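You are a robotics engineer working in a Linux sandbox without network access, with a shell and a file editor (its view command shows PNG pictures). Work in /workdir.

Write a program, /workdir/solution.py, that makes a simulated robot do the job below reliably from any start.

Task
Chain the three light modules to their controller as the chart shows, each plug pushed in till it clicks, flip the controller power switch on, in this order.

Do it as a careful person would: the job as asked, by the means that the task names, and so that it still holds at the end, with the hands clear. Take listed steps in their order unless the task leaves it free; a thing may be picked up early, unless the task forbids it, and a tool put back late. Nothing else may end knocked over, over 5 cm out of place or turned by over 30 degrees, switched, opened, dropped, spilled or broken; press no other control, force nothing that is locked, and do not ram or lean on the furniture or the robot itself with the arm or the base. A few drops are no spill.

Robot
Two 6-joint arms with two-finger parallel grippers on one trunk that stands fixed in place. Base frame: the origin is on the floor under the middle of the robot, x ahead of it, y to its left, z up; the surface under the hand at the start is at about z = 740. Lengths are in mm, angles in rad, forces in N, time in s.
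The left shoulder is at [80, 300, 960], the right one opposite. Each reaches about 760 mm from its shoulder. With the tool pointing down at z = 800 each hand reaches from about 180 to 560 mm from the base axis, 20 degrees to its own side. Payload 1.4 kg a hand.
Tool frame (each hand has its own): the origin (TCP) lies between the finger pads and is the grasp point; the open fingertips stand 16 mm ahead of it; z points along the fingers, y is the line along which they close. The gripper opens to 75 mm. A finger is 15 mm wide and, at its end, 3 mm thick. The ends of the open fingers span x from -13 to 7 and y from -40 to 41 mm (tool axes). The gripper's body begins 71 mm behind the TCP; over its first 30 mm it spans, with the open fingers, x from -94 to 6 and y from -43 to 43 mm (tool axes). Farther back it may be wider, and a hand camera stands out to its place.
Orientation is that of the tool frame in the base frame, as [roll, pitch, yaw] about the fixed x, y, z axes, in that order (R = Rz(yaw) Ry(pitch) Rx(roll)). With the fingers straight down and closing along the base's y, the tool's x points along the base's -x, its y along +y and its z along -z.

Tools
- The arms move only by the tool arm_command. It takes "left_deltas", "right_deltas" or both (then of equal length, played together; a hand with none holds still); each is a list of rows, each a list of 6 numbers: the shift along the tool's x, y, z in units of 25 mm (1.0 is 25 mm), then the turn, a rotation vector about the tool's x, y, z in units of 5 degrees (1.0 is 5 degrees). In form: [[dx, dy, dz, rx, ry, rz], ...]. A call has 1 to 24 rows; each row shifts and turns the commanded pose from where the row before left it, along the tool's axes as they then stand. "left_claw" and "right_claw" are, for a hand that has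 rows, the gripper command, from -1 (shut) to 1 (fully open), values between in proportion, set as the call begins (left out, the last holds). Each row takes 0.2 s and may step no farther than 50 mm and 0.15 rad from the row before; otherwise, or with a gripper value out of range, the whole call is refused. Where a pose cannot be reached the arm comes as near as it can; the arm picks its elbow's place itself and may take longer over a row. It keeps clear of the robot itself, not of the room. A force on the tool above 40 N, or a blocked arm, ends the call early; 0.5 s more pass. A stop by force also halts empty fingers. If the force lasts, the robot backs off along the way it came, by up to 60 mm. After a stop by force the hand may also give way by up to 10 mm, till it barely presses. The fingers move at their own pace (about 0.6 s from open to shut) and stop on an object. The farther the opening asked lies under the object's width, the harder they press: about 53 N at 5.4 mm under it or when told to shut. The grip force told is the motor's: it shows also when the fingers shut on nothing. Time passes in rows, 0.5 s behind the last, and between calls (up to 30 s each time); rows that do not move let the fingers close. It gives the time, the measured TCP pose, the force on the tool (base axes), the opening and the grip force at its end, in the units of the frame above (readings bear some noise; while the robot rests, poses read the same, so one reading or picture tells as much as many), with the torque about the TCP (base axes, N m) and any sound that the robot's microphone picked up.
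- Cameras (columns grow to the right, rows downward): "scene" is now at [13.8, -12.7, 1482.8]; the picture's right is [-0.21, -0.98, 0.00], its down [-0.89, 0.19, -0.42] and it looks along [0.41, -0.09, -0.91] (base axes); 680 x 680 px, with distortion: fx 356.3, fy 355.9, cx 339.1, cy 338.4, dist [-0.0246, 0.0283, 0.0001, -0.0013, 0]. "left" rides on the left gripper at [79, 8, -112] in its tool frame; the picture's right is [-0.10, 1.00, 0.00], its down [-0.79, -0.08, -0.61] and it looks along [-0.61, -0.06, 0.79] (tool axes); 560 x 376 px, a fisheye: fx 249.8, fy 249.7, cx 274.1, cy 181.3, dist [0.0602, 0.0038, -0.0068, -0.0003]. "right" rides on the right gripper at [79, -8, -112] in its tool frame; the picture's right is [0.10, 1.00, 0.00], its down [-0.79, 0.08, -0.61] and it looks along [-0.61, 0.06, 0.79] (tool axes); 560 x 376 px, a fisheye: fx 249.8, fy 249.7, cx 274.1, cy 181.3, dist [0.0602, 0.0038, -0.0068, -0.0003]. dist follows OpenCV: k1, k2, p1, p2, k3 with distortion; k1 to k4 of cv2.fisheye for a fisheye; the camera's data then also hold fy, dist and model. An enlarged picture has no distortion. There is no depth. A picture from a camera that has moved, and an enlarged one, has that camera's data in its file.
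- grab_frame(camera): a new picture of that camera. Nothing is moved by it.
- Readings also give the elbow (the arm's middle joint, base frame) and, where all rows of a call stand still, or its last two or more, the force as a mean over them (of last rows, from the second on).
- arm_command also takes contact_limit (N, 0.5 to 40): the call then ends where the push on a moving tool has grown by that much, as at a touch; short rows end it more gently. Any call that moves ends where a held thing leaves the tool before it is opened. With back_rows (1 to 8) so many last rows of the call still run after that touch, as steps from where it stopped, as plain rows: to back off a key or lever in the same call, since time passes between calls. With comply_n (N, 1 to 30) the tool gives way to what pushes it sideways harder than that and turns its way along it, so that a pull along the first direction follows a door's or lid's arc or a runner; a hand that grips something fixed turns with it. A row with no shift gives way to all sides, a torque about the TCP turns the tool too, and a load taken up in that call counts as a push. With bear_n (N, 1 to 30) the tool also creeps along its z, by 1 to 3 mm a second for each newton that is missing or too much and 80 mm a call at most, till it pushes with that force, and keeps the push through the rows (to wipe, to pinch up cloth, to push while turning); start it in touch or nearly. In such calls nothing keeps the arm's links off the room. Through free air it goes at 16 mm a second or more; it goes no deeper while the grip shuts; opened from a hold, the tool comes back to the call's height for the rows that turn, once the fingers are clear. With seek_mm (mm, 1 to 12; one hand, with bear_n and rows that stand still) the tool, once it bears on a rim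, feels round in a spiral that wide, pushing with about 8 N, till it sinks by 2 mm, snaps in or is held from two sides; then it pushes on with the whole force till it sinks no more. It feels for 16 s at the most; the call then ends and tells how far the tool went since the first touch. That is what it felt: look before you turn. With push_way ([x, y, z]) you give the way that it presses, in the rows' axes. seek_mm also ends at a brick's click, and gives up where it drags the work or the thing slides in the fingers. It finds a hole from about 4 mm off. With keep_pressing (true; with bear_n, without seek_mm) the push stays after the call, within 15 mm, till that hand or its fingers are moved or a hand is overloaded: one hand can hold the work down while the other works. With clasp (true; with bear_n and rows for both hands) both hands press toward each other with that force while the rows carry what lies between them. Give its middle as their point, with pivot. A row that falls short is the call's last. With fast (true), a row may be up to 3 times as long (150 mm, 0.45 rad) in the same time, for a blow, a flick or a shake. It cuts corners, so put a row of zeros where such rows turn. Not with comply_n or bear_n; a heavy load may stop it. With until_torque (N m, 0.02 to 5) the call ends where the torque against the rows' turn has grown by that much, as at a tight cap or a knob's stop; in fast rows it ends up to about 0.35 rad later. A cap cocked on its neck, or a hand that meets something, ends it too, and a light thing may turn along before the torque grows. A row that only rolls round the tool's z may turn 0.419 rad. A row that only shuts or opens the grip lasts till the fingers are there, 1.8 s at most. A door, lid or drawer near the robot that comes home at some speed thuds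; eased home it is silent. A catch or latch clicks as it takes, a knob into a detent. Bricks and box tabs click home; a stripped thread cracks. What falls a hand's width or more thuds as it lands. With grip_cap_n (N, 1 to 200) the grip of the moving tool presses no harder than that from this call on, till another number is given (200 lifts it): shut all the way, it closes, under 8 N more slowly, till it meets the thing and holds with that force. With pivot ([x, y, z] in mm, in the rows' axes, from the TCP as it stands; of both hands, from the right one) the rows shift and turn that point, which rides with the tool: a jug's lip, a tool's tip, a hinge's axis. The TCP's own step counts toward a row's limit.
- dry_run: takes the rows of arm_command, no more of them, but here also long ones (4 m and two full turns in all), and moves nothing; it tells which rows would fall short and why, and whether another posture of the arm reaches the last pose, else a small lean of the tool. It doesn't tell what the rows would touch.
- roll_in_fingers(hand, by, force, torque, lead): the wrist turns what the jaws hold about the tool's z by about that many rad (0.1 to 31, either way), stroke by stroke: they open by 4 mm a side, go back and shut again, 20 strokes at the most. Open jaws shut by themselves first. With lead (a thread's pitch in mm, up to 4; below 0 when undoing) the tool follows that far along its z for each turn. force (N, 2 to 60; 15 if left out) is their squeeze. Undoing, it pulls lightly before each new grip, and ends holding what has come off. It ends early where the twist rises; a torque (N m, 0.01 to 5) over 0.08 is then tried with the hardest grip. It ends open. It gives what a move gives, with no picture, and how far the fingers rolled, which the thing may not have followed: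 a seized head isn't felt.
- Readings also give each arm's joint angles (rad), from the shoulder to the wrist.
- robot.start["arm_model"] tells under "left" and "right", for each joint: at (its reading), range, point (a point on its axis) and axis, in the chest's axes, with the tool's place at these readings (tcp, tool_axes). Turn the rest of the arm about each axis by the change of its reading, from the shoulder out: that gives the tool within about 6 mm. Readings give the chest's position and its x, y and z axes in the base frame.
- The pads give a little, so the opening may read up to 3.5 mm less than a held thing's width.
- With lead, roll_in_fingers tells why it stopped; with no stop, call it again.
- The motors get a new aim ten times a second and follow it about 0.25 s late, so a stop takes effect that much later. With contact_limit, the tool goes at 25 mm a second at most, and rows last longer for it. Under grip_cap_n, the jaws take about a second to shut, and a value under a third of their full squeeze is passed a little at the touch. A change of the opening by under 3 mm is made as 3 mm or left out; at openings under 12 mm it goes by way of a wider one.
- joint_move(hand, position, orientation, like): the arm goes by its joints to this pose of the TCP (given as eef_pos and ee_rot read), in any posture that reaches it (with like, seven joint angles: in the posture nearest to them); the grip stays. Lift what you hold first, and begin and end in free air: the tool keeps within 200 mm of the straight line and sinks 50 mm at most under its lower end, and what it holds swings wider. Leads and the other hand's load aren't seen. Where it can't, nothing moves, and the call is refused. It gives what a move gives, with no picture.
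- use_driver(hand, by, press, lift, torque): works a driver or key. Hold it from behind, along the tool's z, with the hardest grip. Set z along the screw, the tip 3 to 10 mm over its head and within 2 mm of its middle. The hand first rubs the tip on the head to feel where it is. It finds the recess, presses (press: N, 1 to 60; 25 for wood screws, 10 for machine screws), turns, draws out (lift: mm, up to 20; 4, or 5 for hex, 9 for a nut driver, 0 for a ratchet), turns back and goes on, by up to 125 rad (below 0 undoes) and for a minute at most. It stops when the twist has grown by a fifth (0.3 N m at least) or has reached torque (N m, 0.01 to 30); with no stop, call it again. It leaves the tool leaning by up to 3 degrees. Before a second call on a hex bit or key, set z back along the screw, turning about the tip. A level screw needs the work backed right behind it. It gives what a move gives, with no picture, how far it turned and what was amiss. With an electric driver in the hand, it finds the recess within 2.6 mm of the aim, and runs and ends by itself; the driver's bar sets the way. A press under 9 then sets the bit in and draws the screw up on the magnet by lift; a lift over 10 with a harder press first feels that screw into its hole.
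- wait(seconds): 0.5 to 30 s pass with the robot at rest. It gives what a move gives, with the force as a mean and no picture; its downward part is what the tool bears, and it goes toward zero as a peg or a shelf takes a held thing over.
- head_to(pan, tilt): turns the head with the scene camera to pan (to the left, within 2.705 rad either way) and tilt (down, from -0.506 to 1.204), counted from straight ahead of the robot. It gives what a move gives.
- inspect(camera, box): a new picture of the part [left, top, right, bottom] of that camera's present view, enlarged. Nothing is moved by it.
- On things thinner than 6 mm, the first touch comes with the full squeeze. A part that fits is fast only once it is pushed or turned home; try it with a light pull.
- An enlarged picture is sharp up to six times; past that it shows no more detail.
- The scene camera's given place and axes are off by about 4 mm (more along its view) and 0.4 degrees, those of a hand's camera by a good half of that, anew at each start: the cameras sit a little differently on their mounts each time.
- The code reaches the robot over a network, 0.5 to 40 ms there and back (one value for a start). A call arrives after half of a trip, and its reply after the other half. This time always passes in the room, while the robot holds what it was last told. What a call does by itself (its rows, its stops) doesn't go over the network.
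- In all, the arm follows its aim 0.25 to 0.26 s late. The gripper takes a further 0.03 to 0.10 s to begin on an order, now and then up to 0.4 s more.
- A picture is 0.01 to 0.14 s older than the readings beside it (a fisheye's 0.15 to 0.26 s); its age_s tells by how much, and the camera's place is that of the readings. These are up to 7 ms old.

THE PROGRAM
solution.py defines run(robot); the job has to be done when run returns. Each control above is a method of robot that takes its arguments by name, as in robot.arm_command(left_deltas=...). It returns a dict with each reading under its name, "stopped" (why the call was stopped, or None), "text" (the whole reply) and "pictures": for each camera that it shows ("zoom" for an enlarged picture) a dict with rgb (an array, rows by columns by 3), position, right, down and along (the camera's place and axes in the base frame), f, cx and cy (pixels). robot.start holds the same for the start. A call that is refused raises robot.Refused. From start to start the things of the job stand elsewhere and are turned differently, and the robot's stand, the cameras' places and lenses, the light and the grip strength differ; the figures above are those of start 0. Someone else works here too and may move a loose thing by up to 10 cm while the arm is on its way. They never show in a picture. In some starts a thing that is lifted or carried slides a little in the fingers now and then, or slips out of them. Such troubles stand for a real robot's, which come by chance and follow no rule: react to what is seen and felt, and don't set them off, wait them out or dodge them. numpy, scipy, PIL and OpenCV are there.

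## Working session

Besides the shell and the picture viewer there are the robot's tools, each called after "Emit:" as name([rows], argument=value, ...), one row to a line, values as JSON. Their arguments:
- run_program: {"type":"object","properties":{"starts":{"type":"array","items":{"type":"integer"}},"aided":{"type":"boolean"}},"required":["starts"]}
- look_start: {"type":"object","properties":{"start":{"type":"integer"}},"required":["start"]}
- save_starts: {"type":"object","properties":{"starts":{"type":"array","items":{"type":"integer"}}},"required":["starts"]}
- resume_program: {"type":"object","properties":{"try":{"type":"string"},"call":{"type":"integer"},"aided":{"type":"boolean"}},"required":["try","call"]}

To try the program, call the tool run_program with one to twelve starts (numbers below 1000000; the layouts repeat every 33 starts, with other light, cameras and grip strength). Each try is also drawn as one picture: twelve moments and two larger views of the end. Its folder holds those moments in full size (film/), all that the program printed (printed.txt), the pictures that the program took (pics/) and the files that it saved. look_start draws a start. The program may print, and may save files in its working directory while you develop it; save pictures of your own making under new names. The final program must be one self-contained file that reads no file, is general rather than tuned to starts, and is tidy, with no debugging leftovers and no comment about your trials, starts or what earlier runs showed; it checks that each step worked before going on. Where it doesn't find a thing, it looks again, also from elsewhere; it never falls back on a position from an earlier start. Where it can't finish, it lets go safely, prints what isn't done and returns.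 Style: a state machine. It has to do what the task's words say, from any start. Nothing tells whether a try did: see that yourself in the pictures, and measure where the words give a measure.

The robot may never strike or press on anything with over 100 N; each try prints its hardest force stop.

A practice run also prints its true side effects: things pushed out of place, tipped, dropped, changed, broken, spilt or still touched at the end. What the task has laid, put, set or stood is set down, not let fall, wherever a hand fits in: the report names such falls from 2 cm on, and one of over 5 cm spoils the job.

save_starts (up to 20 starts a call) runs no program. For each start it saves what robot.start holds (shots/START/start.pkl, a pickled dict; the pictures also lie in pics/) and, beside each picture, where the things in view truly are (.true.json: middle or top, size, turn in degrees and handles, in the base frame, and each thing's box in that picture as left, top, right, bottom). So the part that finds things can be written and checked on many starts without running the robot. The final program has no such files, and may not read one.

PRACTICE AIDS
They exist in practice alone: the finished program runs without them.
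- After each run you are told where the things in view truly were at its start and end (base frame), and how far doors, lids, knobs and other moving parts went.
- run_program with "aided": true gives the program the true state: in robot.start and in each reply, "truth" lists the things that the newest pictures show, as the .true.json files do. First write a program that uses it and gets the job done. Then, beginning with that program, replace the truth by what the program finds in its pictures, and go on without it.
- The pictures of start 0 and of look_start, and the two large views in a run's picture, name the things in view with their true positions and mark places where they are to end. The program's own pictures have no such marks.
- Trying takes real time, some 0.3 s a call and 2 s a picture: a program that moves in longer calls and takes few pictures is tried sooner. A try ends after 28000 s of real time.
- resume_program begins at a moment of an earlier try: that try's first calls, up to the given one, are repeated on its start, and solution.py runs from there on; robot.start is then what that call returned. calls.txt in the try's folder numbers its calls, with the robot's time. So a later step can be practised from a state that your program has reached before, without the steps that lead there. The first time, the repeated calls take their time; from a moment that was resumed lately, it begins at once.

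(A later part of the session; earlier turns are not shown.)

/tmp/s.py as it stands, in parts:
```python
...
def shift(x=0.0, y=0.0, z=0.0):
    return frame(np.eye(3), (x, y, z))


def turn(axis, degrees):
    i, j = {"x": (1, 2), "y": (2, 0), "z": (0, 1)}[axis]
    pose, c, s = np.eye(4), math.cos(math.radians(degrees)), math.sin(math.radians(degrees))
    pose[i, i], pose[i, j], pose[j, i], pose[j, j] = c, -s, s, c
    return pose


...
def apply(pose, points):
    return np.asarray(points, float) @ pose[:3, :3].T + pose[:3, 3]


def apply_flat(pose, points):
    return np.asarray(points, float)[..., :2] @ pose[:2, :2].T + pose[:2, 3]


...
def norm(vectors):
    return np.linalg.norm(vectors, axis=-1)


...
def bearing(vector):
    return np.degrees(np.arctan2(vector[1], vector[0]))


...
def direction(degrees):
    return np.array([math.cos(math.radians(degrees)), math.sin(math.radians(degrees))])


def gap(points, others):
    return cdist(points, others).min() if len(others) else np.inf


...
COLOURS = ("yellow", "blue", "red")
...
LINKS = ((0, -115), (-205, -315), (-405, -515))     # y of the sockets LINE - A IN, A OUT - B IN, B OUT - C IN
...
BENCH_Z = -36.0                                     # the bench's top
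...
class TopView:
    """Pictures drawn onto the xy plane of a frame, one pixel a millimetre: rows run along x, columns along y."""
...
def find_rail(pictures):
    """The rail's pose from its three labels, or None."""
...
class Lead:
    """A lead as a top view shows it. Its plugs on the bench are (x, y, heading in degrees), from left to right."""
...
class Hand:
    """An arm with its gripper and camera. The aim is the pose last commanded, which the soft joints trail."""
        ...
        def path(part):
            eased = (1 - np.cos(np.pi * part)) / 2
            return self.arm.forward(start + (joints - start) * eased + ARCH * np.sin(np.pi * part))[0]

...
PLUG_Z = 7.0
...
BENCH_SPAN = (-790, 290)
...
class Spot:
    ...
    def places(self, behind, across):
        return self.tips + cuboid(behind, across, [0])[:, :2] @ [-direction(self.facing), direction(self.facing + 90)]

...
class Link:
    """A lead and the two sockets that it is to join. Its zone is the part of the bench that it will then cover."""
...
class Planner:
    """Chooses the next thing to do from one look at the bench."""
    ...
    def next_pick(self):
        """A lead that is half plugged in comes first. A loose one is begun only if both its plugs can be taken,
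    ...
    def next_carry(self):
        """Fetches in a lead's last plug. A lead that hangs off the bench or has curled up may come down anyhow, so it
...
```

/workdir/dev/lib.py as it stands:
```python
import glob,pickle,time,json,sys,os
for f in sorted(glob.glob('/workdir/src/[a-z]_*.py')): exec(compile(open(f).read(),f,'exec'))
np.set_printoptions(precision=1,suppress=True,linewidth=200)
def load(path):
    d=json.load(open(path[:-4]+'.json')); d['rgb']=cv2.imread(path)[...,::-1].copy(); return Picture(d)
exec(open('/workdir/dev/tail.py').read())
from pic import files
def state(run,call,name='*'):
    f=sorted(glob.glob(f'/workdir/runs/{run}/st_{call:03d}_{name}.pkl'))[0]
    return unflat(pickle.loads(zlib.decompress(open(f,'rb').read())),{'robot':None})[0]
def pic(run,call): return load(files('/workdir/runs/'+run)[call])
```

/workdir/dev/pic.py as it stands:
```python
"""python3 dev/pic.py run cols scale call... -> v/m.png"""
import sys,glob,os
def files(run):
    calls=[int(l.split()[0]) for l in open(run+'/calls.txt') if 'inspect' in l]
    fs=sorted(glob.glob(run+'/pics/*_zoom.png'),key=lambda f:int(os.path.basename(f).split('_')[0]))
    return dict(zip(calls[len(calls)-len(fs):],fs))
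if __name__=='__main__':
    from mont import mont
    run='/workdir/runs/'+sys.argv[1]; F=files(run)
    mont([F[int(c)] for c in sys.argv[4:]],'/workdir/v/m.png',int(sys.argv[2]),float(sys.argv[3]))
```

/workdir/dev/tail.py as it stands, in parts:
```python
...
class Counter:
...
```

View /workdir/v/m.png

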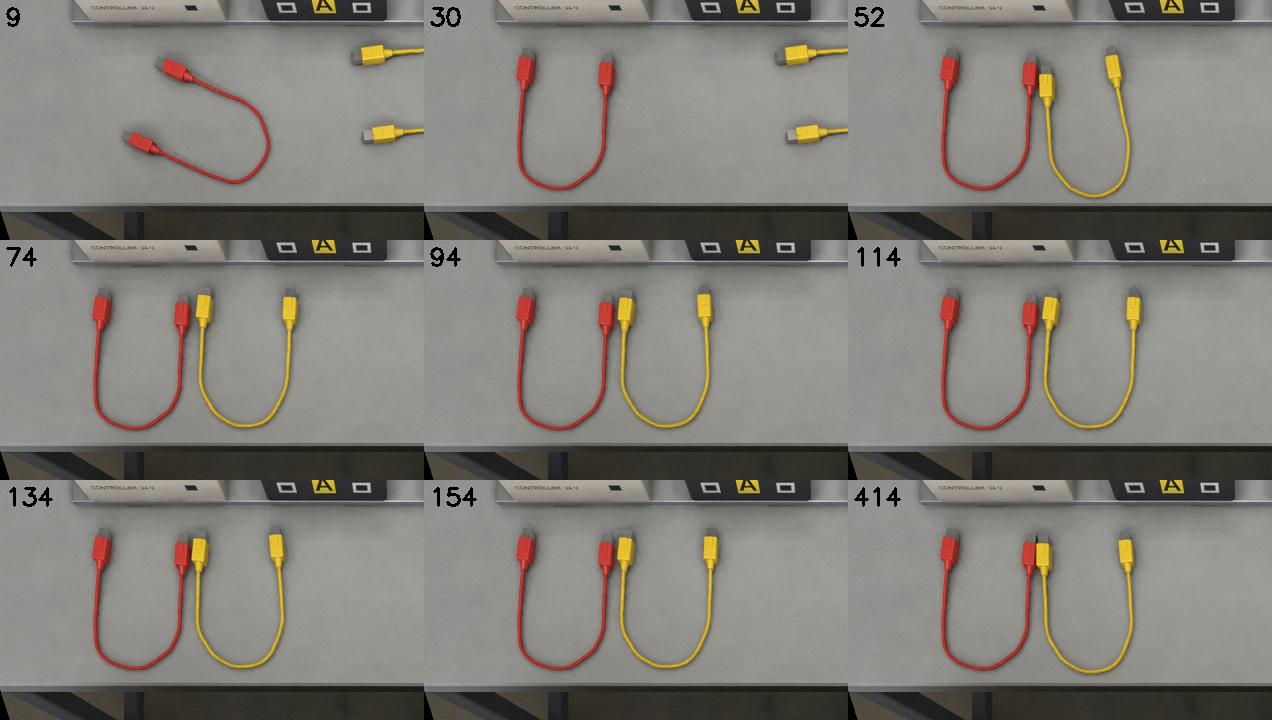

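```bash
cd /workdir && cat dev/o17.py; echo ------; cat dev/o19.py; echo -----; sed -n 1,400p src/b_parts.py | grep -n "class Lead" 
```

```text
"""planner sequence on all 33 layouts, painted from the truth"""
exec(open('/workdir/dev/lib.py').read())
from multiprocessing import Pool
class Rb: pass
rb=Rb(); rb.start=pickle.load(open('/workdir/shots/14/start.pkl','rb'))
H=[Hand(rb,s) for s in ('left','right')]
RGB=dict(yellow=(220,190,40),blue=(40,80,190),red=(200,40,40))
def paint(view,colour,pts,plugs):
    P=lambda p:(np.array(p)-view.corner)[...,::-1].round().astype(np.int32)
    cv2.polylines(view.rgb,[P(pts)],False,RGB[colour],4)
    for x,y,h in plugs: cv2.fillConvexPoly(view.rgb,P(apply(shift(x,y)@turn('z',h),[[-14,-8,0],[14,-8,0],[14,8,0],[-14,8,0]])[:,:2]),RGB[colour])
def U(mid,h,half,depth):
    t=np.linspace(-np.pi/2,np.pi/2,14); f,s=direction(h),direction(h+90)
    pts=np.array([mid-half*s]+[mid-(depth-half+half*np.cos(u))*f+half*np.sin(u)*s for u in t]+[mid+half*s])
    return pts,[(*pts[0],h),(*pts[-1],h)]
def one(a):
    global TopView
    n,flip=a; t0=time.time(); TV=TopView
    rnd=np.random.default_rng(n)
    def layout(k):
        T=json.load(open(glob.glob('/workdir/shots/%d/pics/*scene.true.json'%k)[0])); T=T if isinstance(T,list) else T['things']
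        sw=[t for t in T if 'switch' in t['name']][0]['centre']; return T,shift(sw[0]-49,sw[1]-60,740)
    bench=layout(rnd.integers(33))[1]
    view=TV([],bench@shift(z=PLUG_Z),(-270,0),(BENCH_SPAN[0]-60,BENCH_SPAN[1]+60)); TopView=lambda *a:view; out=['rail %d %d'%tuple(bench[:2,3])]; W={}
    for c in (('red','yellow','blue'),('blue','yellow','red'))[flip==1]:
        while True:
            T,b=layout(rnd.integers(33))
            P=[t for t in T if t['name']==c+' plug']; mid=np.mean([p['centre'][:2] for p in P],0)-b[:2,3]+rnd.uniform(-1,1,2)*(10,20)
            h=bearing(sum(direction(p[KEY]+90) for p in P))+rnd.uniform(-6,6); u=U(mid,h,50,146); pp=np.array(u[1])[:,:2]
            dense=lambda p:np.vstack([np.linspace(x,y,12) for x,y in zip(p,p[1:])])
            if u[0][:,0].min()>-222 and u[0][:,0].max()<-15 and pp[:,0].min()>-205 and pp[:,0].max()<-25 and all(gap(pp,dense(w[0]))>25 and gap(np.array(w[1])[:,:2],dense(u[0]))>25 for w in W.values()): break
        W[c]=u
    hooked=flip>1
    L=[Link(c,s) for c,s in zip(COLOURS,LINKS)]
    for step in range(16):
        view.rgb[:]=130
        for c in W: paint(view,c,*W[c])
        if hooked:
            y,b=np.array(W['yellow'][0]),np.array(W['blue'][0])
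            from scipy.interpolate import interp1d
            dense=lambda p:interp1d(np.r_[0,np.cumsum(norm(np.diff(p,axis=0)))],p,axis=0)(np.arange(0,norm(np.diff(p,axis=0)).sum(),1))
            y,b=dense(y),dense(b); near=np.where(cdist(y,b).min(1)<2)[0]
            if len(near):
                k=(near[0]+near[-1])//2; paint(view,'yellow',*W['yellow']); paint(view,'blue',*W['blue']); paint(view,'yellow',y[:k] if flip==2 else y[k:],[])
        if not any(l.open for l in L): break
        pl=Planner(H,bench,L,[])
        if step==0: out.append(''.join(a.colour[0]+'<'+b.colour[0]+' ' for a in L for b in L if pl.under(a,b)))
        c=pl.next_pick() or pl.next_carry()
        if c is None: out.append('STUCK'); cv2.imwrite('/workdir/v/stuck%d.png'%n,view.rgb[::-1,::-1,::-1]); break
        l=c.link; old=W.pop(l.colour)
        if isinstance(c,Pick):
            l.open=[]; a,b=l.sockets; W[l.colour]=([[0,a],[-120,a],[-165,(a+b)/2],[-120,b],[0,b]],[]); out.append('['+l.colour[0]+']')
        elif c.spot.facing>900:
            m=c.spot.tips; W[l.colour]=(apply_flat(c.move,old[0]),[(*apply_flat(c.move,p),p[2]+c.spot.facing-999) for p in old[1]]); out.append('%s%s SLIDE a%d l%d %d,%d t%d'%(l.colour[0],c.hand.side[0].upper(),c.hold.hang-HANG,c.lean,*m,c.spot.facing-999))
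        else:
            hooked=hooked and l.colour=='red'
            s=c.spot; W[l.colour]=U(s.places([30],[0])[0],s.facing,42,158)
            out.append('%s%s%s%s b%d>%d%s'%(l.colour[0],c.hand.side[0].upper(),' a15'*int(c.hold.hang>HANG)+(' DRAW%d'%c.hold.draw if c.hold.draw else ''),' l%d'%c.lean if c.lean else '',c.bank,s.tips[1],'/%d'%s.facing if s.facing else ''))
    else: out.append('LOOP')
    TopView=TV
    return '%d%s '%(n,'abcd'[flip])+'; '.join(out)+' T%d'%(time.time()-t0)
KEY="yaw"
if __name__=='__main__':
    ns=range(int(sys.argv[1]),int(sys.argv[2])) if len(sys.argv)==3 and '-' not in sys.argv[1] else [int(a) for a in sys.argv[2:]]
    with Pool(2) as p:
        for r in p.imap(one,[(n,n%4) for n in ns]): print(r,flush=True)
------
"""job state for resuming 045_start341 at call 241"""
exec(open('/workdir/dev/lib.py').read())
class Rb: pass
rb=Rb(); rb.start=pickle.load(open('/workdir/shots/341/start.pkl','rb')); rb.Refused=None
job=Job(Counter(rb)); job.links=[Link(c,s) for c,s in zip(COLOURS,LINKS)]
for l in job.links: l.length=344

for h in job.hands: h.aim=h.arm.forward(PARK)[0]; h.parked=True; h.reply={}
b=base64.b64encode(zlib.compress(pickle.dumps(flat([job,State.ORIENT],{})))).decode()
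open('/workdir/dev/r341.py','w').write("RESUME=(30,%r)\ndef experiment(job):\n    for h in job.hands: h.reply=job.robot.start\n    job.work()\n"%b)
-----
249:class Lead:
```

```bash
cd /workdir && cat > dev/o20.py <<'E'
"""spread and offset of laid leads in final-build runs"""
exec(open('/workdir/dev/lib.py').read())
from multiprocessing import Pool
def one(run):
    L=[l.split() for l in open(f'/workdir/runs/{run}/calls.txt')]
    S=[int(L[i][0]) for i in range(len(L)-3) if all('inspect' in L[i+k][-1] for k in range(3)) and 'arm_command' in L[i-1][-1] and 'inspect' not in L[i+3][-1]]
    rail=find_rail([pic(run,c) for c in (5,6,7)]); bench=rail@shift(z=BENCH_Z); out=[]; last={}
    for c in S:
        P=[pic(run,c+i) for i in range(3)]
        if abs(P[0].place-pic(run,5).place).max()>3: break
        v=TopView(P,bench@shift(z=PLUG_Z),(-270,0),(-850,350))
        for k in COLOURS:
            p=np.array(Lead(v,k).plugs)
            if len(p)==2 and abs(p[:,2]).max()<45:
                m=p[:,:2].mean(0)
                if k not in last or norm(m-last[k])>4: out.append((run,c,k,round(norm(p[0,:2]-p[1,:2])),round(m[0]),round(m[1])))
                last[k]=m
    return out
if __name__=='__main__':
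    runs=sorted(os.path.basename(r) for pat in sys.argv[1:] for r in glob.glob('/workdir/runs/'+pat+'_*') if '419' not in r)
    with Pool(2) as p: R=sum(p.map(one,runs),[])
    d=np.array([r[3] for r in R]); print(len(d),'spread pct',np.percentile(d,[0,5,25,50,75,95,100]))
    for k,mid in zip(COLOURS,[np.mean(s) for s in LINKS]):
        print(k,sorted(round(r[5]-mid) for r in R if r[2]==k and abs(r[5]-mid)<70))
    import collections
    print({k:v for k,v in collections.Counter(r[0][-3:] for r in R).items()})
E
nproc; time python3 dev/o20.py 062 063
```

```text
2
96 spread pct [ 39.   55.8  85.   94.  100.2 118.  132. ]
yellow [-40, -36, -30, -28, -26, -14, -14, -14, -12, -10, -6, -4, -2, 0, 0, 2, 4, 8, 10, 22, 26, 28, 34]
blue [-37, -31, -26, -24, -23, -22, -19, -15, -15, -13, -11, -10, -10, -9, -7, -3, -3, 0, 0, 1, 14]
red [-32, -18, -10, -7, -6, -6, -4, -3, -1, 0, 0, 0, 0, 0, 3, 3, 4, 4, 6, 9, 10, 13, 20]
{'397': 4, '399': 4, '400': 4, '401': 4, '402': 5, '404': 4, '405': 4, '406': 4, '408': 4, '410': 7, '412': 6, '414': 3, '415': 2, '416': 4, '417': 4, '418': 4, '420': 4, '421': 5, '422': 4, '423': 4, '424': 4, '425': 5, '426': 3}
real	0m49.882s
user	0m55.738s
sys	0m5.998s
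```

```bash
cd /workdir && sed -n 235,351p src/b_parts.py; cat src/c_arm.py
```

```text
            trials.append(fit_rail(pictures, guess, middle, (0.002, 2)))
    rail, share = max(trials, key=lambda trial: trial[1], default=(None, 0))
    return rail if share > 0.35 else None


def grid(cost):
    """The graph that joins each cell of an image of costs to its neighbours."""
    index = np.arange(cost.size).reshape(cost.shape)
    pairs = [(index[:-1], index[1:], 1), (index[:, :-1], index[:, 1:], 1),
             (index[:-1, :-1], index[1:, 1:], 2 ** 0.5), (index[:-1, 1:], index[1:, :-1], 2 ** 0.5)]
    a, b, length = (np.concatenate(part, axis=None) for part in zip(*(np.broadcast_arrays(*pair) for pair in pairs)))
    return sparse.csr_matrix((length * (cost.flat[a] + cost.flat[b]) / 2, (a, b)), (cost.size, cost.size))


class Lead:
    """A lead as a top view shows it. Its plugs on the bench are (x, y, heading in degrees), from left to right."""

    def __init__(self, view, colour):
        self.view, self.colour = view, colour
        patches, _ = ndimage.label(colour_mask(view.rgb, colour), np.ones((3, 3)))
        self.mask = (patches > 0) & (np.bincount(patches.ravel())[patches] > 40)
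        self.points = np.argwhere(self.mask)[::5] + view.corner
        bodies = cv2.morphologyEx(self.mask.astype(np.uint8), cv2.MORPH_OPEN, disc(11))
        middles = [middle for middle in view.blobs(bodies, 150) if BENCH_EDGE < middle[0] < -15][:2]
        self.plugs = [np.r_[middle, self.heading(middle)] for middle in sorted(middles, key=lambda middle: -middle[1])]

    def heading(self, middle):
        """A plug points away from the side on which its cord leaves."""
        angles = np.radians(np.arange(0, 360, 2))
        rays = middle - np.c_[np.cos(angles), np.sin(angles)][:, None] * np.arange(10, 36)[:, None]
        cover = ndimage.gaussian_filter1d(self.view.sample(self.mask, rays).mean(1), 2, mode="wrap")
        return wrap(np.degrees(angles[cover.argmax()]))

    def route(self, cost, starts, end=None):
        """The cheapest way from one of the starts to the end, or else to the cord's farthest point on the bench."""
        points, cells = np.argwhere(self.mask) + self.view.corner, np.flatnonzero(self.mask)
        firsts = [cells[norm(points - start[:2]).argmin()] for start in starts]
        far, previous, _ = dijkstra(grid(cost), directed=False, indices=firsts, return_predecessors=True, min_only=True)
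        if end is None:
            merit = np.where((points[:, 0] > BENCH_EDGE) & (far[cells] < 900), far[cells], 0)
        else:
            merit = -norm(points - end[:2])
        path = [cells[merit.argmax()]]
        while path[-1] not in firsts:
            path.append(previous[path[-1]])
        return np.c_[np.unravel_index(path[::-1], cost.shape)] + self.view.corner

    def cord(self, start, end=None):
        """The cord's line, a point each millimetre, to the end or as far as it lies on the bench. It bridges short
        gaps, and where the two halves cross it goes out along one side of their loop and back along the other."""
        cost = 1 + 60 * (1 - cv2.GaussianBlur(self.mask.astype(np.float32), (0, 0), 1.5)) ** 4
        way = self.route(cost, [start], end)
        if end is not None and len(way) < 190:
            out = self.route(cost, [start, end])
            cv2.circle(cost, (out[-12:][0] - self.view.corner)[::-1].astype(int).tolist(), 6, 1000, -1)
            other = max(start, end, key=lambda plug: norm(plug[:2] - out[0]))
            way = np.vstack([out, self.route(cost, out[-1:], other)])
        line = ndimage.gaussian_filter1d(way, 3, axis=0, mode="nearest")
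        along = np.r_[0, np.cumsum(norm(np.diff(line, axis=0)))]
        return np.stack([np.interp(np.arange(along[-1] + 1), along, line[:, i]) for i in range(2)], 1)

    def shows(self, points):
        return self.view.sample(self.mask, points) > 0.5


def read_chart(picture):
    """The leads' colours from the controller outward, as the thin arcs on the white chart show them, or None."""
    paleness = cv2.medianBlur(picture.rgb.min(2), 31)
    strengths = [colour_strength(picture.rgb, colour) for colour in COLOURS]
    thin = np.array([cv2.morphologyEx(strength, cv2.MORPH_TOPHAT, disc(11)) for strength in strengths])
    drawn = (paleness > 0.75 * paleness.max()) & (thin.max(0) > 35)
    arcs = [blobs(drawn & (thin.argmax(0) == i), 120) for i in range(len(COLOURS))]
    if not all(arcs):
        return None
    order = np.argsort([found[0][0] for found in arcs])
    a, b, c = (arcs[i][0] for i in order)
    return [COLOURS[i] for i in order] if norm(a + c - 2 * b) < 0.2 * norm(c - a) else None


def sits_in(pictures, colour, socket):
    """Whether a plug of that colour stands out of a socket."""
    body = apply(socket, cuboid(np.arange(-26, -10, 2), (-4, 0, 4), [5]))
    return any(picture.share(colour_mask(picture.rgb, colour), body) > 0.6 for picture in pictures)


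def lamp_is_lit(picture):
    """Whether the lamp's green shows on the pale housing, and not as the dark disc that it is when off."""
    rim = len(picture.rgb) // 7
    red, green, _ = np.moveaxis(cv2.GaussianBlur(picture.rgb.astype(np.float32), (0, 0), 2)[rim:-rim, rim:-rim], -1, 0)
    dark = cv2.morphologyEx((green < 0.7 * np.median(green)).astype(np.uint8), cv2.MORPH_OPEN, disc(31))
    return (green - red > np.median(green - red) + 15).mean() > 0.01 and dark.mean() < 0.03


def touched_spot(picture, guess):
    """The point of the rocker's top on which the dark fingertip stands, or None if it hides none of it."""
    rocker, share = ROCKER.fit(picture, "red", guess, 12, (0.02, 10))
    top = cuboid(np.arange(-15, 15, 0.5), np.arange(-8, 8.1, 0.5), ON_END[2:])
    red = ndimage.map_coordinates(picture.rgb[..., 0], picture.project(apply(rocker, top)).T[::-1], order=1)
    hidden = top[red < 0.6 * np.percentile(red, 80)]
    touched_spot.last = rocker, share, hidden  #DBG
    return hidden[hidden[:, 0] < hidden[:, 0].min() + 1].mean(0) if share > 0.5 and len(hidden) > 20 else None


def find_cord(picture, colour, line, plane, reach):
    """The shift in the plane, by up to reach, that lays the line best on the cord, and the share that then lies on it.
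    The dark fingers may hide up to half of it."""
    low, high = np.floor(line.min(0)) - reach - 5, np.ceil(line.max(0)) + reach + 5
    view = TopView([picture], plane, *zip(low, high))
    mask, brightness = colour_mask(view.rgb, colour), view.rgb.max(2)
    hidden = (brightness < 0.5 * np.percentile(brightness, 80)) & ~mask
    moves = cuboid(*[np.arange(-reach, reach + 1)] * 2, [0])[:, :2]
    likelihood = cv2.GaussianBlur(mask.astype(np.float32), (0, 0), 2) + 0.25 * hidden
    score = view.sample(likelihood, line + moves[:, None]).mean(1)
    move = moves[(score * (1 - 0.15 * (norm(moves) / reach) ** 2)).argmax()]
    return move, view.sample(mask, line + move).mean() / max(0.5, 1 - view.sample(hidden, line + move).mean())


# ---------------------------------------------------------------- the arms

STIFFNESS = np.array([80, 80, 80, 10, 10, 10]) * 1000.0     # of the joints, N mm / rad
FLEX = np.array([1.1, 1.1, 1.1, 1, 1, 1])                   # the long links bend as well
PARK = np.array([-1.1, 0.2, 1.85, 1.1, 1.57, 0.0])          # joint angles that leave the bench in plain view
ARCH = np.array([0, -0.3, 0, 0, 0, 0])                      # raises the arm in the middle of a swing
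JOINT_MARGIN = 0.08
ELBOW_LEAST = 0.52
FULL_OPENING = 75.0
MOST_ROWS = 24
FINGER = ((-6, 3.5, 16), (-30, 10, -9), (-73, 32, -42))     # sections of a finger: front edge, thickness, z


class Kinematics:
    """An arm's geometry, from the model that the robot gives."""

    def __init__(self, model, chest):
        self.used = [i for i, axis in enumerate(model["axis"]) if np.any(axis)]
        self.rest = np.array(model["at"], float)[self.used]
        self.points = apply(chest, np.array(model["point"])[self.used])
        self.axes = unit(np.array(model["axis"], float)[self.used]) @ chest[:3, :3].T
        self.low, self.high = np.array(model["range"], float)[self.used].T
        self.low[2] = ELBOW_LEAST
        self.tool = chest @ axes_frame(model["tool_axes"], model["tcp"])
        wrist = self.points[5] + self.axes[5] * ((self.points[4] - self.points[5]) @ self.axes[5])
        self.wrist = apply(inverse(self.tool), wrist)
        self.shoulder = self.points[1] - self.points[0]
        self.links = norm(np.diff([*self.points[1:4], wrist], axis=0))
        self.rest_angles = self.angles(self.tool)
        self.senses = np.sign(self.angles(self.forward(self.rest + 0.1)[0]) - self.rest_angles)

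    def forward(self, joints):
        """The tool's pose and its Jacobian (shift, then turn)."""
        pose, axes, points = np.eye(4), [], []
        for point, axis, turned in zip(self.points, self.axes, rotation(self.axes * (joints - self.rest)[:, None])):
            axes.append(pose[:3, :3] @ axis)
            points.append(apply(pose, point))
            pose = pose @ frame(turned, point - turned @ point)
        pose = pose @ self.tool
        return pose, np.c_[np.cross(axes, pose[:3, 3] - points), axes].T

    def inverse(self, goal, joints):
        """The joint angles for a pose, sought from the given ones, or None."""
        for _ in range(30):
            pose, jacobian = self.forward(joints)
            miss = np.r_[goal[:3, 3] - pose[:3, 3], rotvec(goal[:3, :3] @ pose[:3, :3].T)]
            if norm(miss[:3]) < 1e-2 and norm(miss[3:]) < 1e-4:
                return joints
            step = np.linalg.lstsq(jacobian, miss, rcond=None)[0]
            joints = joints + step * min(1, 0.5 / abs(step).max())
        return None

    def angles(self, goal):
        """The arm's angles for a pose in closed form, with the elbow up, each from a zero of its own."""
        upper, fore, hand = self.links
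        x, y, z = goal[:3, :3] @ self.wrist + goal[:3, 3] - self.points[0]
        base = math.atan2(y, x)
        c, s = math.cos(base), math.sin(base)
        axes = np.array([[c, s, 0], [-s, c, 0], [0, 0, 1]]) @ goal[:3, :3]
        pitch = math.atan2(axes[0, 2], axes[2, 2]) % (2 * math.pi)
        out = math.hypot(x, y) - self.shoulder[0] - hand * math.sin(pitch)
        up = z - self.shoulder[2] - hand * math.cos(pitch)
        elbow = math.acos(max(-1, min(1, (out ** 2 + up ** 2 - upper ** 2 - fore ** 2) / (2 * upper * fore))))
        lift = math.atan2(out, up) - math.atan2(fore * math.sin(elbow), upper + fore * math.cos(elbow))
        yaw, roll = math.asin(axes[1, 2]), math.atan2(axes[1, 0], axes[1, 1])
        return np.array([base, lift, elbow, pitch - lift - elbow, yaw, roll])

    def posture(self, goal):
        return self.rest + self.senses * (self.angles(goal) - self.rest_angles)

    def within(self, joints, margin):
        return ((joints > self.low + margin) & (joints < self.high - margin)).all()

    def reaches(self, poses):
        """Whether the joints keep clear of their limits at all the poses."""
        return all(self.within(self.posture(pose), JOINT_MARGIN) for pose in poses)


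class Hand:
    """An arm with its gripper and camera. The aim is the pose last commanded, which the soft joints trail."""

    def __init__(self, robot, side):
        self.robot, self.side, self.reply = robot, side, robot.start
        chest = axes_frame(robot.start["chest axes"], robot.start["chest position"])
        self.arm = Kinematics(robot.start["arm_model"][side], chest)
        self.aim, self.lag = self.pose, np.eye(4)
        self.camera = Picture(robot.start["pictures"][side]).moved(inverse(self.pose))
        self.parked = False
        self.clicks = 0

    def reading(self, name):
        return self.reply[f"{self.side}_{name}"]

    @property
    def pose(self):
        return frame(Rotation.from_euler("xyz", self.reading("ee_rot")).as_matrix(), self.reading("eef_pos"))

    @property
    def joints(self):
        return np.array(self.reading("joint angles"), float)[self.arm.used]

    def fingers(self):
        """The fingers as convex solids in the tool frame."""
        half = self.reading("opening") / 2
        sections = [cuboid((front, 6.5), (half - 0.3, half + thick), [z]) for front, thick, z in FINGER]
        finger = [np.vstack(pair) for pair in zip(sections, sections[1:])]
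        return finger + [solid * [1, -1, 1] for solid in finger]

    def follow(self, poses, opening=None):
        """Sends the aim through the poses, one a row. Gives False if the arm was stopped or fell short."""
        self.parked = False
        claw = {} if opening is None else {f"{self.side}_claw": 2 * opening / FULL_OPENING - 1}
        for first in range(0, len(poses), MOST_ROWS):
            rows = []
            for pose in poses[first:first + MOST_ROWS]:
                step, self.aim = inverse(self.aim) @ pose, pose
                rows.append(np.r_[step[:3, 3] / 25, np.degrees(rotvec(step)) / 5].tolist())
            self.reply = self.robot.arm_command(**{f"{self.side}_deltas": rows}, **claw)
            self.clicks += bool(re.search("heard.*(snap|click)", self.reply["text"]))
            if self.reply["stopped"] or "out of reach" in self.reply["text"]:
                self.aim = self.pose
                return False
        return True

    @staticmethod
    def rows(path, step, least=1):
        """Poses along path(0..1), no farther apart than the step and a row's largest turn."""
        count = least
        while True:
            poses = [path(part) for part in np.linspace(0, 1, count + 1)]
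            steps = [inverse(a) @ b for a, b in zip(poses, poses[1:])]
            excess = max(max(norm(s[:3, 3]) / step, norm(rotvec(s)) / 0.14) for s in steps)
            if excess <= 1:
                return poses[1:]
            count = int(np.ceil(count * excess))

    def through(self, goals, step):
        """The aim, and rows that lead on from it straight from goal to goal."""
        poses = [self.aim]
        for goal in goals:
            start = poses[-1]
            poses += self.rows(lambda part: between(start, goal, part), step)
        return poses

    def line(self, *goals, step=30):
        poses = self.through(goals, step)
        return self.follow(poses[1:] + poses[-1:])

    def glide(self, *goals, step):
        """Goes from goal to goal without setting a hanging lead swinging: each row is the mean of four, which last
        as long as one swing does."""
        poses = self.through(goals, step)
        for first in range(0, len(poses) - 1, MOST_ROWS - 3):
            part = poses[first:first + MOST_ROWS - 2]
            part = part[:1] * 2 + part + part[-1:] * 3
            for span in (1, 2):
                part = [between(a, b, 0.5) for a, b in zip(part, part[span:])]
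            if not self.follow(part):
                return False
        return True

    def swing(self, joints, step=45, opening=None):
        """Goes by the joints to a posture, in an arch over the rail."""
        self.lag = np.eye(4)
        start = self.arm.inverse(self.aim, self.joints)
        start = self.joints if start is None else start

        def path(part):
            eased = (1 - np.cos(np.pi * part)) / 2
            return self.arm.forward(start + (joints - start) * eased + ARCH * np.sin(np.pi * part))[0]

        return self.follow(self.rows(path, step), opening)

    def approach(self, goal, way, run=20):
        """Comes to a pose along a way. Friction leaves the joints behind by about as much at each such
        approach, so the aim is set off by what the last one lacked."""
        aim = goal @ self.lag
        arrived = self.line(*[shift(*-back * way) @ aim for back in np.linspace(run, 0, 5)], step=12)
        self.lag = inverse(self.pose) @ self.aim
        return arrived

    def touch_down(self, goal):
        """Goes down to a pose, and on until the bench holds the fingertips up."""
        self.line(shift(z=20) @ goal @ self.lag, step=8)
        for depth in (12, 20, 28):
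            self.line(shift(z=-depth) @ goal @ self.lag, step=8)
            if self.pose[2, 3] > goal[2, 3] - depth + 4:
                return

    def set_opening(self, opening):
        self.follow([self.aim] * 3, opening)

    def press(self, pose, point, way, force):
        """From a pose, presses at a point along a way, with a force that rises and falls again. The soft joints
        are led ahead by what that force bends them, so that the tool keeps its attitude. Gives what stopped it."""
        offset = self.pose @ inverse(self.arm.forward(self.joints)[0])
        joints = self.arm.inverse(inverse(offset) @ pose, self.joints)
        require(joints is not None, "the arm cannot press there")
        wrench = force * np.r_[way, np.cross(point - pose[:3, 3], way)]
        bend = self.arm.forward(joints)[1].T @ wrench * FLEX / STIFFNESS
        bend *= next((part for part in np.arange(1, 0, -0.05) if self.arm.within(joints + part * bend, 0)), 0)
        arrive = self.rows(lambda part: between(self.aim, pose, part), 45)
        rise = self.rows(lambda part: offset @ self.arm.forward(joints + part * bend)[0], 45, least=5)
        self.follow(arrive + rise + rise[-1:] * 3 + rise[-2::-1] + [pose])
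        stop = self.reply["stopped"] or ""
        if stop:
            self.follow([self.aim])     # the arm may still be backing off
        return stop

    def look(self, point, half):
        """An enlarged picture from the hand's camera that shows so much on each side of a point."""
        return self.inspect(self.camera.moved(self.pose).box_round(point, half))

    def look_at(self, points):
        return self.inspect(self.camera.moved(self.pose).box(points))

    def inspect(self, box):
        return Picture(self.robot.inspect(camera=self.side, box=box)["pictures"]["zoom"])
```

```bash
cd /workdir && cp -r src src_bak63 && cat > dev/o21.py <<'E'
"""planner sequences with a realistic, repeatable lay-down (spread, offset). usage: o21.py first last  (seed n: layout n%33; n>=1000 mixed layouts)"""
exec(open('/workdir/dev/lib.py').read().replace('/workdir/src/','/workdir/'+__import__('os').environ.get('SRC','src')+'/'))
from multiprocessing import Pool
class Rb: pass
rb=Rb(); rb.start=pickle.load(open('/workdir/shots/14/start.pkl','rb'))
H=[Hand(rb,s) for s in ('left','right')]
RGB=dict(yellow=(220,190,40),blue=(40,80,190),red=(200,40,40))
def paint(view,colour,pts,plugs):
    P=lambda p:(np.array(p)-view.corner)[...,::-1].round().astype(np.int32)
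    cv2.polylines(view.rgb,[P(pts)],False,RGB[colour],4)
    for x,y,h in plugs: cv2.fillConvexPoly(view.rgb,P(apply(shift(x,y)@turn('z',h),[[-14,-8,0],[14,-8,0],[14,8,0],[-14,8,0]])[:,:2]),RGB[colour])
def U(mid,h,half,depth):
    t=np.linspace(-np.pi/2,np.pi/2,14); f,s=direction(h),direction(h+90)
    pts=np.array([mid-half*s]+[mid-(depth-half+half*np.cos(u))*f+half*np.sin(u)*s for u in t]+[mid+half*s])
    return pts,[(*pts[0],h),(*pts[-1],h)]
def layout(k):
    T=json.load(open(glob.glob('/workdir/shots/%d/pics/*scene.true.json'%k)[0])); T=T if isinstance(T,list) else T['things']
    sw=[t for t in T if 'switch' in t['name']][0]['centre']; return T,shift(sw[0]-49,sw[1]-60,740)
def one(n):
    global TopView
    t0=time.time(); TV=TopView; rnd=np.random.default_rng(n)
    bench=layout(n%33)[1]
    view=TV([],bench@shift(z=PLUG_Z),(-270,0),(BENCH_SPAN[0]-60,BENCH_SPAN[1]+60)); TopView=lambda *a:view; out=[]; W={}
    for c in ('red','yellow','blue'):
        while True:
            T,b=layout(n%33 if n<1000 else rnd.integers(33))
            P=[t for t in T if t['name']==c+' plug']; mid=np.mean([p['centre'][:2] for p in P],0)-b[:2,3]+rnd.uniform(-1,1,2)*((2,2) if n<1000 else (10,20))
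            h=bearing(sum(direction(p['yaw']+90) for p in P))+rnd.uniform(-1,1)*(1 if n<1000 else 6); u=U(mid,h,50,146); pp=np.array(u[1])[:,:2]
            dense=lambda p:np.vstack([np.linspace(x,y,12) for x,y in zip(p,p[1:])])
            if n<1000 or u[0][:,0].min()>-222 and u[0][:,0].max()<-15 and pp[:,0].min()>-205 and pp[:,0].max()<-25 and all(gap(pp,dense(w[0]))>25 and gap(np.array(w[1])[:,:2],dense(u[0]))>25 for w in W.values()): break
        W[c]=u
    L=[Link(c,s) for c,s in zip(COLOURS,LINKS)]
    half={c:rnd.uniform(42,56) for c in W}; off={(c,h.side):rnd.normal(0,6) for c in W for h in H}; carries=0
    for step in range(18):
        view.rgb[:]=130
        for c in W: paint(view,c,*W[c])
        if not any(l.open for l in L): break
        pl=Planner(H,bench,L,[])
        c=pl.next_pick() or pl.next_carry()
        if c is None: out.append('STUCK'); cv2.imwrite('/workdir/v/stuck%d.png'%n,view.rgb[::-1,::-1,::-1]); break
        l=c.link; old=W.pop(l.colour)
        if isinstance(c,Pick):
            l.open=[]; a,b=l.sockets; W[l.colour]=([[0,a],[-120,a],[-165,(a+b)/2],[-120,b],[0,b]],[]); out.append('['+l.colour[0]+']'); continue
        carries+=1
        if hasattr(l,'laid'): l.laid.append(c.end)
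        if c.spot.facing>900:
            m=c.spot.tips; W[l.colour]=(apply_flat(c.move,old[0]),[(*apply_flat(c.move,p),p[2]+c.spot.facing-999) for p in old[1]]); out.append('%s%s SLIDE %d,%d t%d'%(l.colour[0],c.hand.side[0].upper(),*m,c.spot.facing-999))
        else:
            s=c.spot; w=half[l.colour]+rnd.normal(0,2)
            W[l.colour]=U(s.places([40],[off[l.colour,c.hand.side]+rnd.normal(0,2)])[0],s.facing+rnd.normal(0,2),w,(344-(np.pi-2)*w)/2)
            out.append('%s%s%s b%d>%d%s'%(l.colour[0],c.hand.side[0].upper(),' l%d'%c.lean if c.lean else '',c.bank,s.tips[1],'/%d'%s.facing if s.facing else ''))
    else: out.append('LOOP')
    TopView=TV
    return '%d L%d n%d '%(n,n%33,carries)+'; '.join(out)+' T%d'%(time.time()-t0)
if __name__=='__main__':
    ns=range(int(sys.argv[1]),int(sys.argv[2])) if sys.argv[1]!='-' else [int(a) for a in sys.argv[2:]]
    with Pool(2) as p:
        for r in p.imap(one,ns): print(r,flush=True)
E
(time OMP_NUM_THREADS=1 OPENBLAS_NUM_THREADS=1 SRC=src_bak62 timeout 560 python3 dev/o21.py 0 66 > v/o21_v4.txt) 2>&1 | grep real; cut -c1-200 v/o21_v4.txt
```

```text
real	4m54.053s
0 L0 n4 rR b25>-720; yR b25>-57/30; [y]; bR l10 b25>-260; [b]; rR b25>-460; [r] T5
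1 L1 n4 bR b0>-685; rL l10 b60>-460/-15; [r]; yL l22 b0>-57; [y]; bR b25>-260; [b] T6
2 L2 n5 rR b45>-545; bR l10 b25>-125; [r]; yR b0>-335; yR l10 b60>-7; bR b25>-260; [y]; [b] T12
3 L3 n5 rR l10 b25>-650; yR SLIDE -80,24 t-40; yR b25>-57/30; [y]; bR b25>-260; [b]; rR b25>-460; [r] T8
4 L4 n17 yR SLIDE -44,9 t-20; yR b25>-615; bR SLIDE -61,-10 t20; bR b25>-260; [b]; yR b25>-125; yR b25>-125; yR b25>-125; yR b25>-125; yR b25>-125; yR b25>-125; yR b25>-125; yR b25>-125; yR b25>-125; 
5 L5 n5 rR l10 b25>-720; yR SLIDE -81,19 t-40; yR b25>-57/30; [y]; bR b25>-260; [b]; rR b25>-460; [r] T10
6 L6 n6 yR SLIDE -41,24 t-20; yL l10 b45>155; bR l10 b25>-260; [b]; rL SLIDE -70,-33 t-40; rR l10 b25>-460; [r]; yL b25>-57; [y] T13
7 L7 n5 yL l10 b45>190; bR l22 b0>-260; [b]; rL SLIDE -69,29 t-40; rR b25>-460; [r]; yL b25>-57; [y] T8
8 L8 n5 yR l10 b25>-685; bR b25>-260; [b]; rL l22 b25>-90; rR b25>-460; [r]; yR b60>-57; [y] T10
9 L9 n5 yR b25>-615; bR SLIDE -79,-65 t40; bR b25>-260; [b]; rR l22 b25>-460; [r]; yR l-10 b45>-57/15; [y] T7
10 L10 n4 yL l10 b25>155; bR l22 b0>-260; [b]; rR l10 b25>-460; [r]; yL b25>-57; [y] T4
11 L11 n4 rR b25>-685; yR b25>-57/30; [y]; bR l22 b0>-260; [b]; rR b25>-460; [r] T6
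12 L12 n4 rR b25>-650; yR l10 b25>-57/30; [y]; bR l10 b25>-260; [b]; rR b0>-460; [r] T6
13 L13 n7 bR SLIDE -22,-35 t20; yR b25>-685; bR b25>-260; bR b25>-260; [b]; rR SLIDE -74,36 t-40; rR b25>-460; [r]; yR b25>-57/30; [y] T7
14 L14 n4 yR b25>-720; bR l22 b0>-260; [b]; rL l22 b60>-435/-30; [r]; yR b25>-57/30; [y] T4
15 L15 n5 rR l22 b0>-650; bR SLIDE -61,-24 t40; yR b25>-57/30; [y]; bR b25>-260; [b]; rR b25>-460; [r] T5
16 L16 n6 bL l10 b45>85; yR l22 b0>-615; bL b45>-260; [b]; rR SLIDE -82,53 t-40; rR b25>-460; [r]; yR b60>-57/15; [y] T8
17 L17 n5 rR b25>-650; bR l10 b25>-545; yR b25>-57/30; [y]; bR b25>-260; [b]; rR b25>-460; [r] T6
18 L18 n4 rR l10 b25>-650; yR b25>-57/30; [y]; bR l10 b25>-260; [b]; rR b0>-460; [r] T5
19 L19 n5 rR b25>-720; yR b25>-57/30; [y]; bR SLIDE -68,-3 t20; bR b25>-260; [b]; rR b25>-460; [r] T6
20 L20 n4 yL l10 b45>190; bR b25>-260; [b]; rR l22 b25>-460; [r]; yL b25>-57; [y] T7
21 L21 n5 rR b25>-650; bR l10 b25>-510; yR l10 b25>-57/30; [y]; bR b25>-260; [b]; rR b25>-460; [r] T7
22 L22 n4 yR b25>-615; bR b25>-260; [b]; rL l22 b60>-460/-30; [r]; yR l-10 b45>-57/15; [y] T7
23 L23 n5 rL b0>85; yL l22 b45>-57; [y]; bR SLIDE -91,-64 t40; bR b45>-260; [b]; rL b60>-435/-15; [r] T6
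24 L24 n5 rR l22 b45>-720; yR l22 b25>-57/30; [y]; bR SLIDE -70,-6 t40; bR l10 b25>-260; [b]; rR b25>-460; [r] T9
25 L25 n5 rR b25>-650; bL l-22 b25>85; rR b0>-460; [r]; yR b25>-57/30; [y]; bL l10 b45>-260; [b] T9
26 L26 n4 yL l10 b45>155; bR l10 b25>-260; [b]; rR l10 b25>-460; [r]; yL b25>-57; [y] T4
27 L27 n5 rR b25>-720; yR SLIDE -82,12 t-40; yR b25>-57/30; [y]; bR b25>-260; [b]; rR b25>-460; [r] T10
28 L28 n4 yR b25>-650; bR b25>-260; [b]; rR b25>-460; [r]; yR b60>-57; [y] T5
29 L29 n5 yR b25>-650; bR l10 b25>-260; [b]; rL l22 b25>-125; rR b25>-460; [r]; yR b60>-57; [y] T9
30 L30 n3 yR l10 b25>-57/30; [y]; bR l22 b0>-260; [b]; rR b25>-460; [r] T1
31 L31 n5 rR l-22 b25>-615; bR l10 b25>-475; yR l10 b25>-57/30; [y]; bR b25>-260; [b]; rR b25>-460; [r] T7
32 L32 n5 bR b60>-755/-90; rL l22 b25>-90; rR b45>-460; [r]; yR l10 b25>-57/30; [y]; bR b45>-260; [b] T8
33 L0 n4 rR b25>-720; yR b25>-57/30; [y]; bR l10 b25>-260; [b]; rR b25>-460; [r] T6
34 L1 n4 bR b0>-685; rR l-10 b45>-460; [r]; yL l22 b0>-57; [y]; bR b25>-260; [b] T10
35 L2 n4 rR b45>-545; bR l10 b25>-160; [r]; yR b25>-580; [b]; yR b25>-57/15; [y] T12
36 L3 n5 rR l10 b25>-650; yR SLIDE -79,24 t-40; yR b25>-57/30; [y]; bR b25>-260; [b]; rR b0>-460; [r] T8
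37 L4 n7 yR SLIDE -44,9 t-20; yR b25>-615; bR SLIDE -56,-11 t20; bR b25>-260; [b]; rL SLIDE -71,-76 t-40; rR b25>-460; [r]; yR l-10 b25>-57/15; [y] T19
38 L5 n5 rR l10 b25>-720; yR SLIDE -80,20 t-40; yR b25>-57/30; [y]; bR b25>-260; [b]; rR b25>-460; [r] T12
39 L6 n18 rL l22 b25>85; rL b0>85; rL b0>85; rL b0>85; rL b0>85; rL b0>85; rL b0>85; rL b0>85; rL b0>85; rL b0>85; rL b0>85; rL b0>85; rL b0>85; rL b0>85; rL b0>85; rL b0>85; rL b0>85; rL b0>85; LOOP 
40 L7 n5 yL l10 b45>190; bR l22 b0>-260; [b]; rL SLIDE -69,28 t-40; rR l10 b25>-460; [r]; yL b25>-57; [y] T10
41 L8 n5 yR l10 b25>-685; bR b25>-260; [b]; rL l22 b25>-90; rR b45>-460; [r]; yR b60>-57; [y] T8
42 L9 n5 yR b25>-615; bR SLIDE -80,-65 t40; bR b25>-260; [b]; rR l22 b25>-460; [r]; yR l-10 b45>-57/15; [y] T10
43 L10 n4 yL l10 b25>155; bR l22 b0>-260; [b]; rR l10 b25>-460; [r]; yL b25>-57; [y] T4
44 L11 n4 yR b25>-685; bR l22 b0>-260; [b]; rR b25>-460; [r]; yR b25>-57/30; [y] T5
45 L12 n4 rR b25>-650; yR l10 b25>-57/30; [y]; bR l10 b25>-260; [b]; rR b0>-460; [r] T8
46 L13 n6 bR SLIDE -25,-39 t20; bR b25>-755/-90; yR l10 b60>155/90; rR l22 b25>-460; [r]; bR b25>-260; [b]; yL l10 b25>-57; [y] T9
47 L14 n4 yR b25>-720; bR l22 b0>-260; [b]; rL l22 b60>-435/-30; [r]; yR b25>-57/30; [y] T4
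48 L15 n5 rR l22 b0>-650; bR SLIDE -61,-24 t40; yR b25>-57/30; [y]; bR b25>-260; [b]; rR b25>-460; [r] T5
49 L16 n6 bL l10 b45>85; yR l22 b0>-615; bL b45>-260; [b]; rR SLIDE -82,52 t-40; rR b25>-460; [r]; yR b60>-57/15; [y] T8
50 L17 n5 rR b25>-650; bR l10 b25>-510; yR b25>-57/30; [y]; bR b25>-260; [b]; rR b0>-460; [r] T6
51 L18 n4 rR l10 b25>-650; yR b25>-57/30; [y]; bR l10 b25>-260; [b]; rR b0>-460; [r] T5
52 L19 n5 rR b25>-720; yR b25>-57/30; [y]; bR SLIDE -68,-3 t20; bR b25>-260; [b]; rR b25>-460; [r] T6
53 L20 n4 yL l10 b45>190; bR b25>-260; [b]; rR l22 b45>-460; [r]; yL b25>-57; [y] T7
54 L21 n5 rR b25>-650; bR l10 b25>-510; yR l10 b25>-57/30; [y]; bR b25>-260; [b]; rR b25>-460; [r] T6
55 L22 n4 yR b25>-57/30; [y]; bR b25>-260; [b]; rL SLIDE -95,9 t-40; rR b25>-460; [r] T3
56 L23 n5 rL b0>85; yL l22 b45>-57; [y]; bR SLIDE -60,-66 t40; bR l10 b25>-260; [b]; rL b60>-435/-15; [r] T6
57 L24 n5 rR l22 b45>-720; yR l22 b25>-57/30; [y]; bR SLIDE -70,-4 t40; bR l10 b25>-260; [b]; rR b25>-460; [r] T8
58 L25 n5 rR b25>-650; bL l-22 b25>85; rR b0>-460; [r]; yR b25>-57/30; [y]; bL l10 b45>-260; [b] T10
59 L26 n4 yL l10 b45>155; bR l10 b25>-260; [b]; rR l10 b25>-460; [r]; yL b25>-57; [y] T3
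60 L27 n5 rR b25>-720; yR SLIDE -82,13 t-40; yR b25>-57/30; [y]; bR b25>-260; [b]; rR b25>-460; [r] T10
61 L28 n4 yR b25>-650; bR b25>-260; [b]; rR b25>-460; [r]; yR b60>-57; [y] T3
62 L29 n5 yR b25>-650; bR l10 b25>-260; [b]; rL l22 b25>-125; rR b25>-460; [r]; yR b60>-57; [y] T9
63 L30 n3 yR l10 b25>-57/30; [y]; bR l22 b0>-260; [b]; rR b25>-460; [r] T1
64 L31 n5 rR l-22 b25>-615; bR l10 b25>-475; yR l10 b25>-57/30; [y]; bR b25>-260; [b]; rR b25>-460; [r] T5
65 L32 n5 bR b60>-755/-90; rL l22 b25>-90; rR b45>-460; [r]; yR l10 b25>-57/30; [y]; bR b45>-260; [b] T7
```

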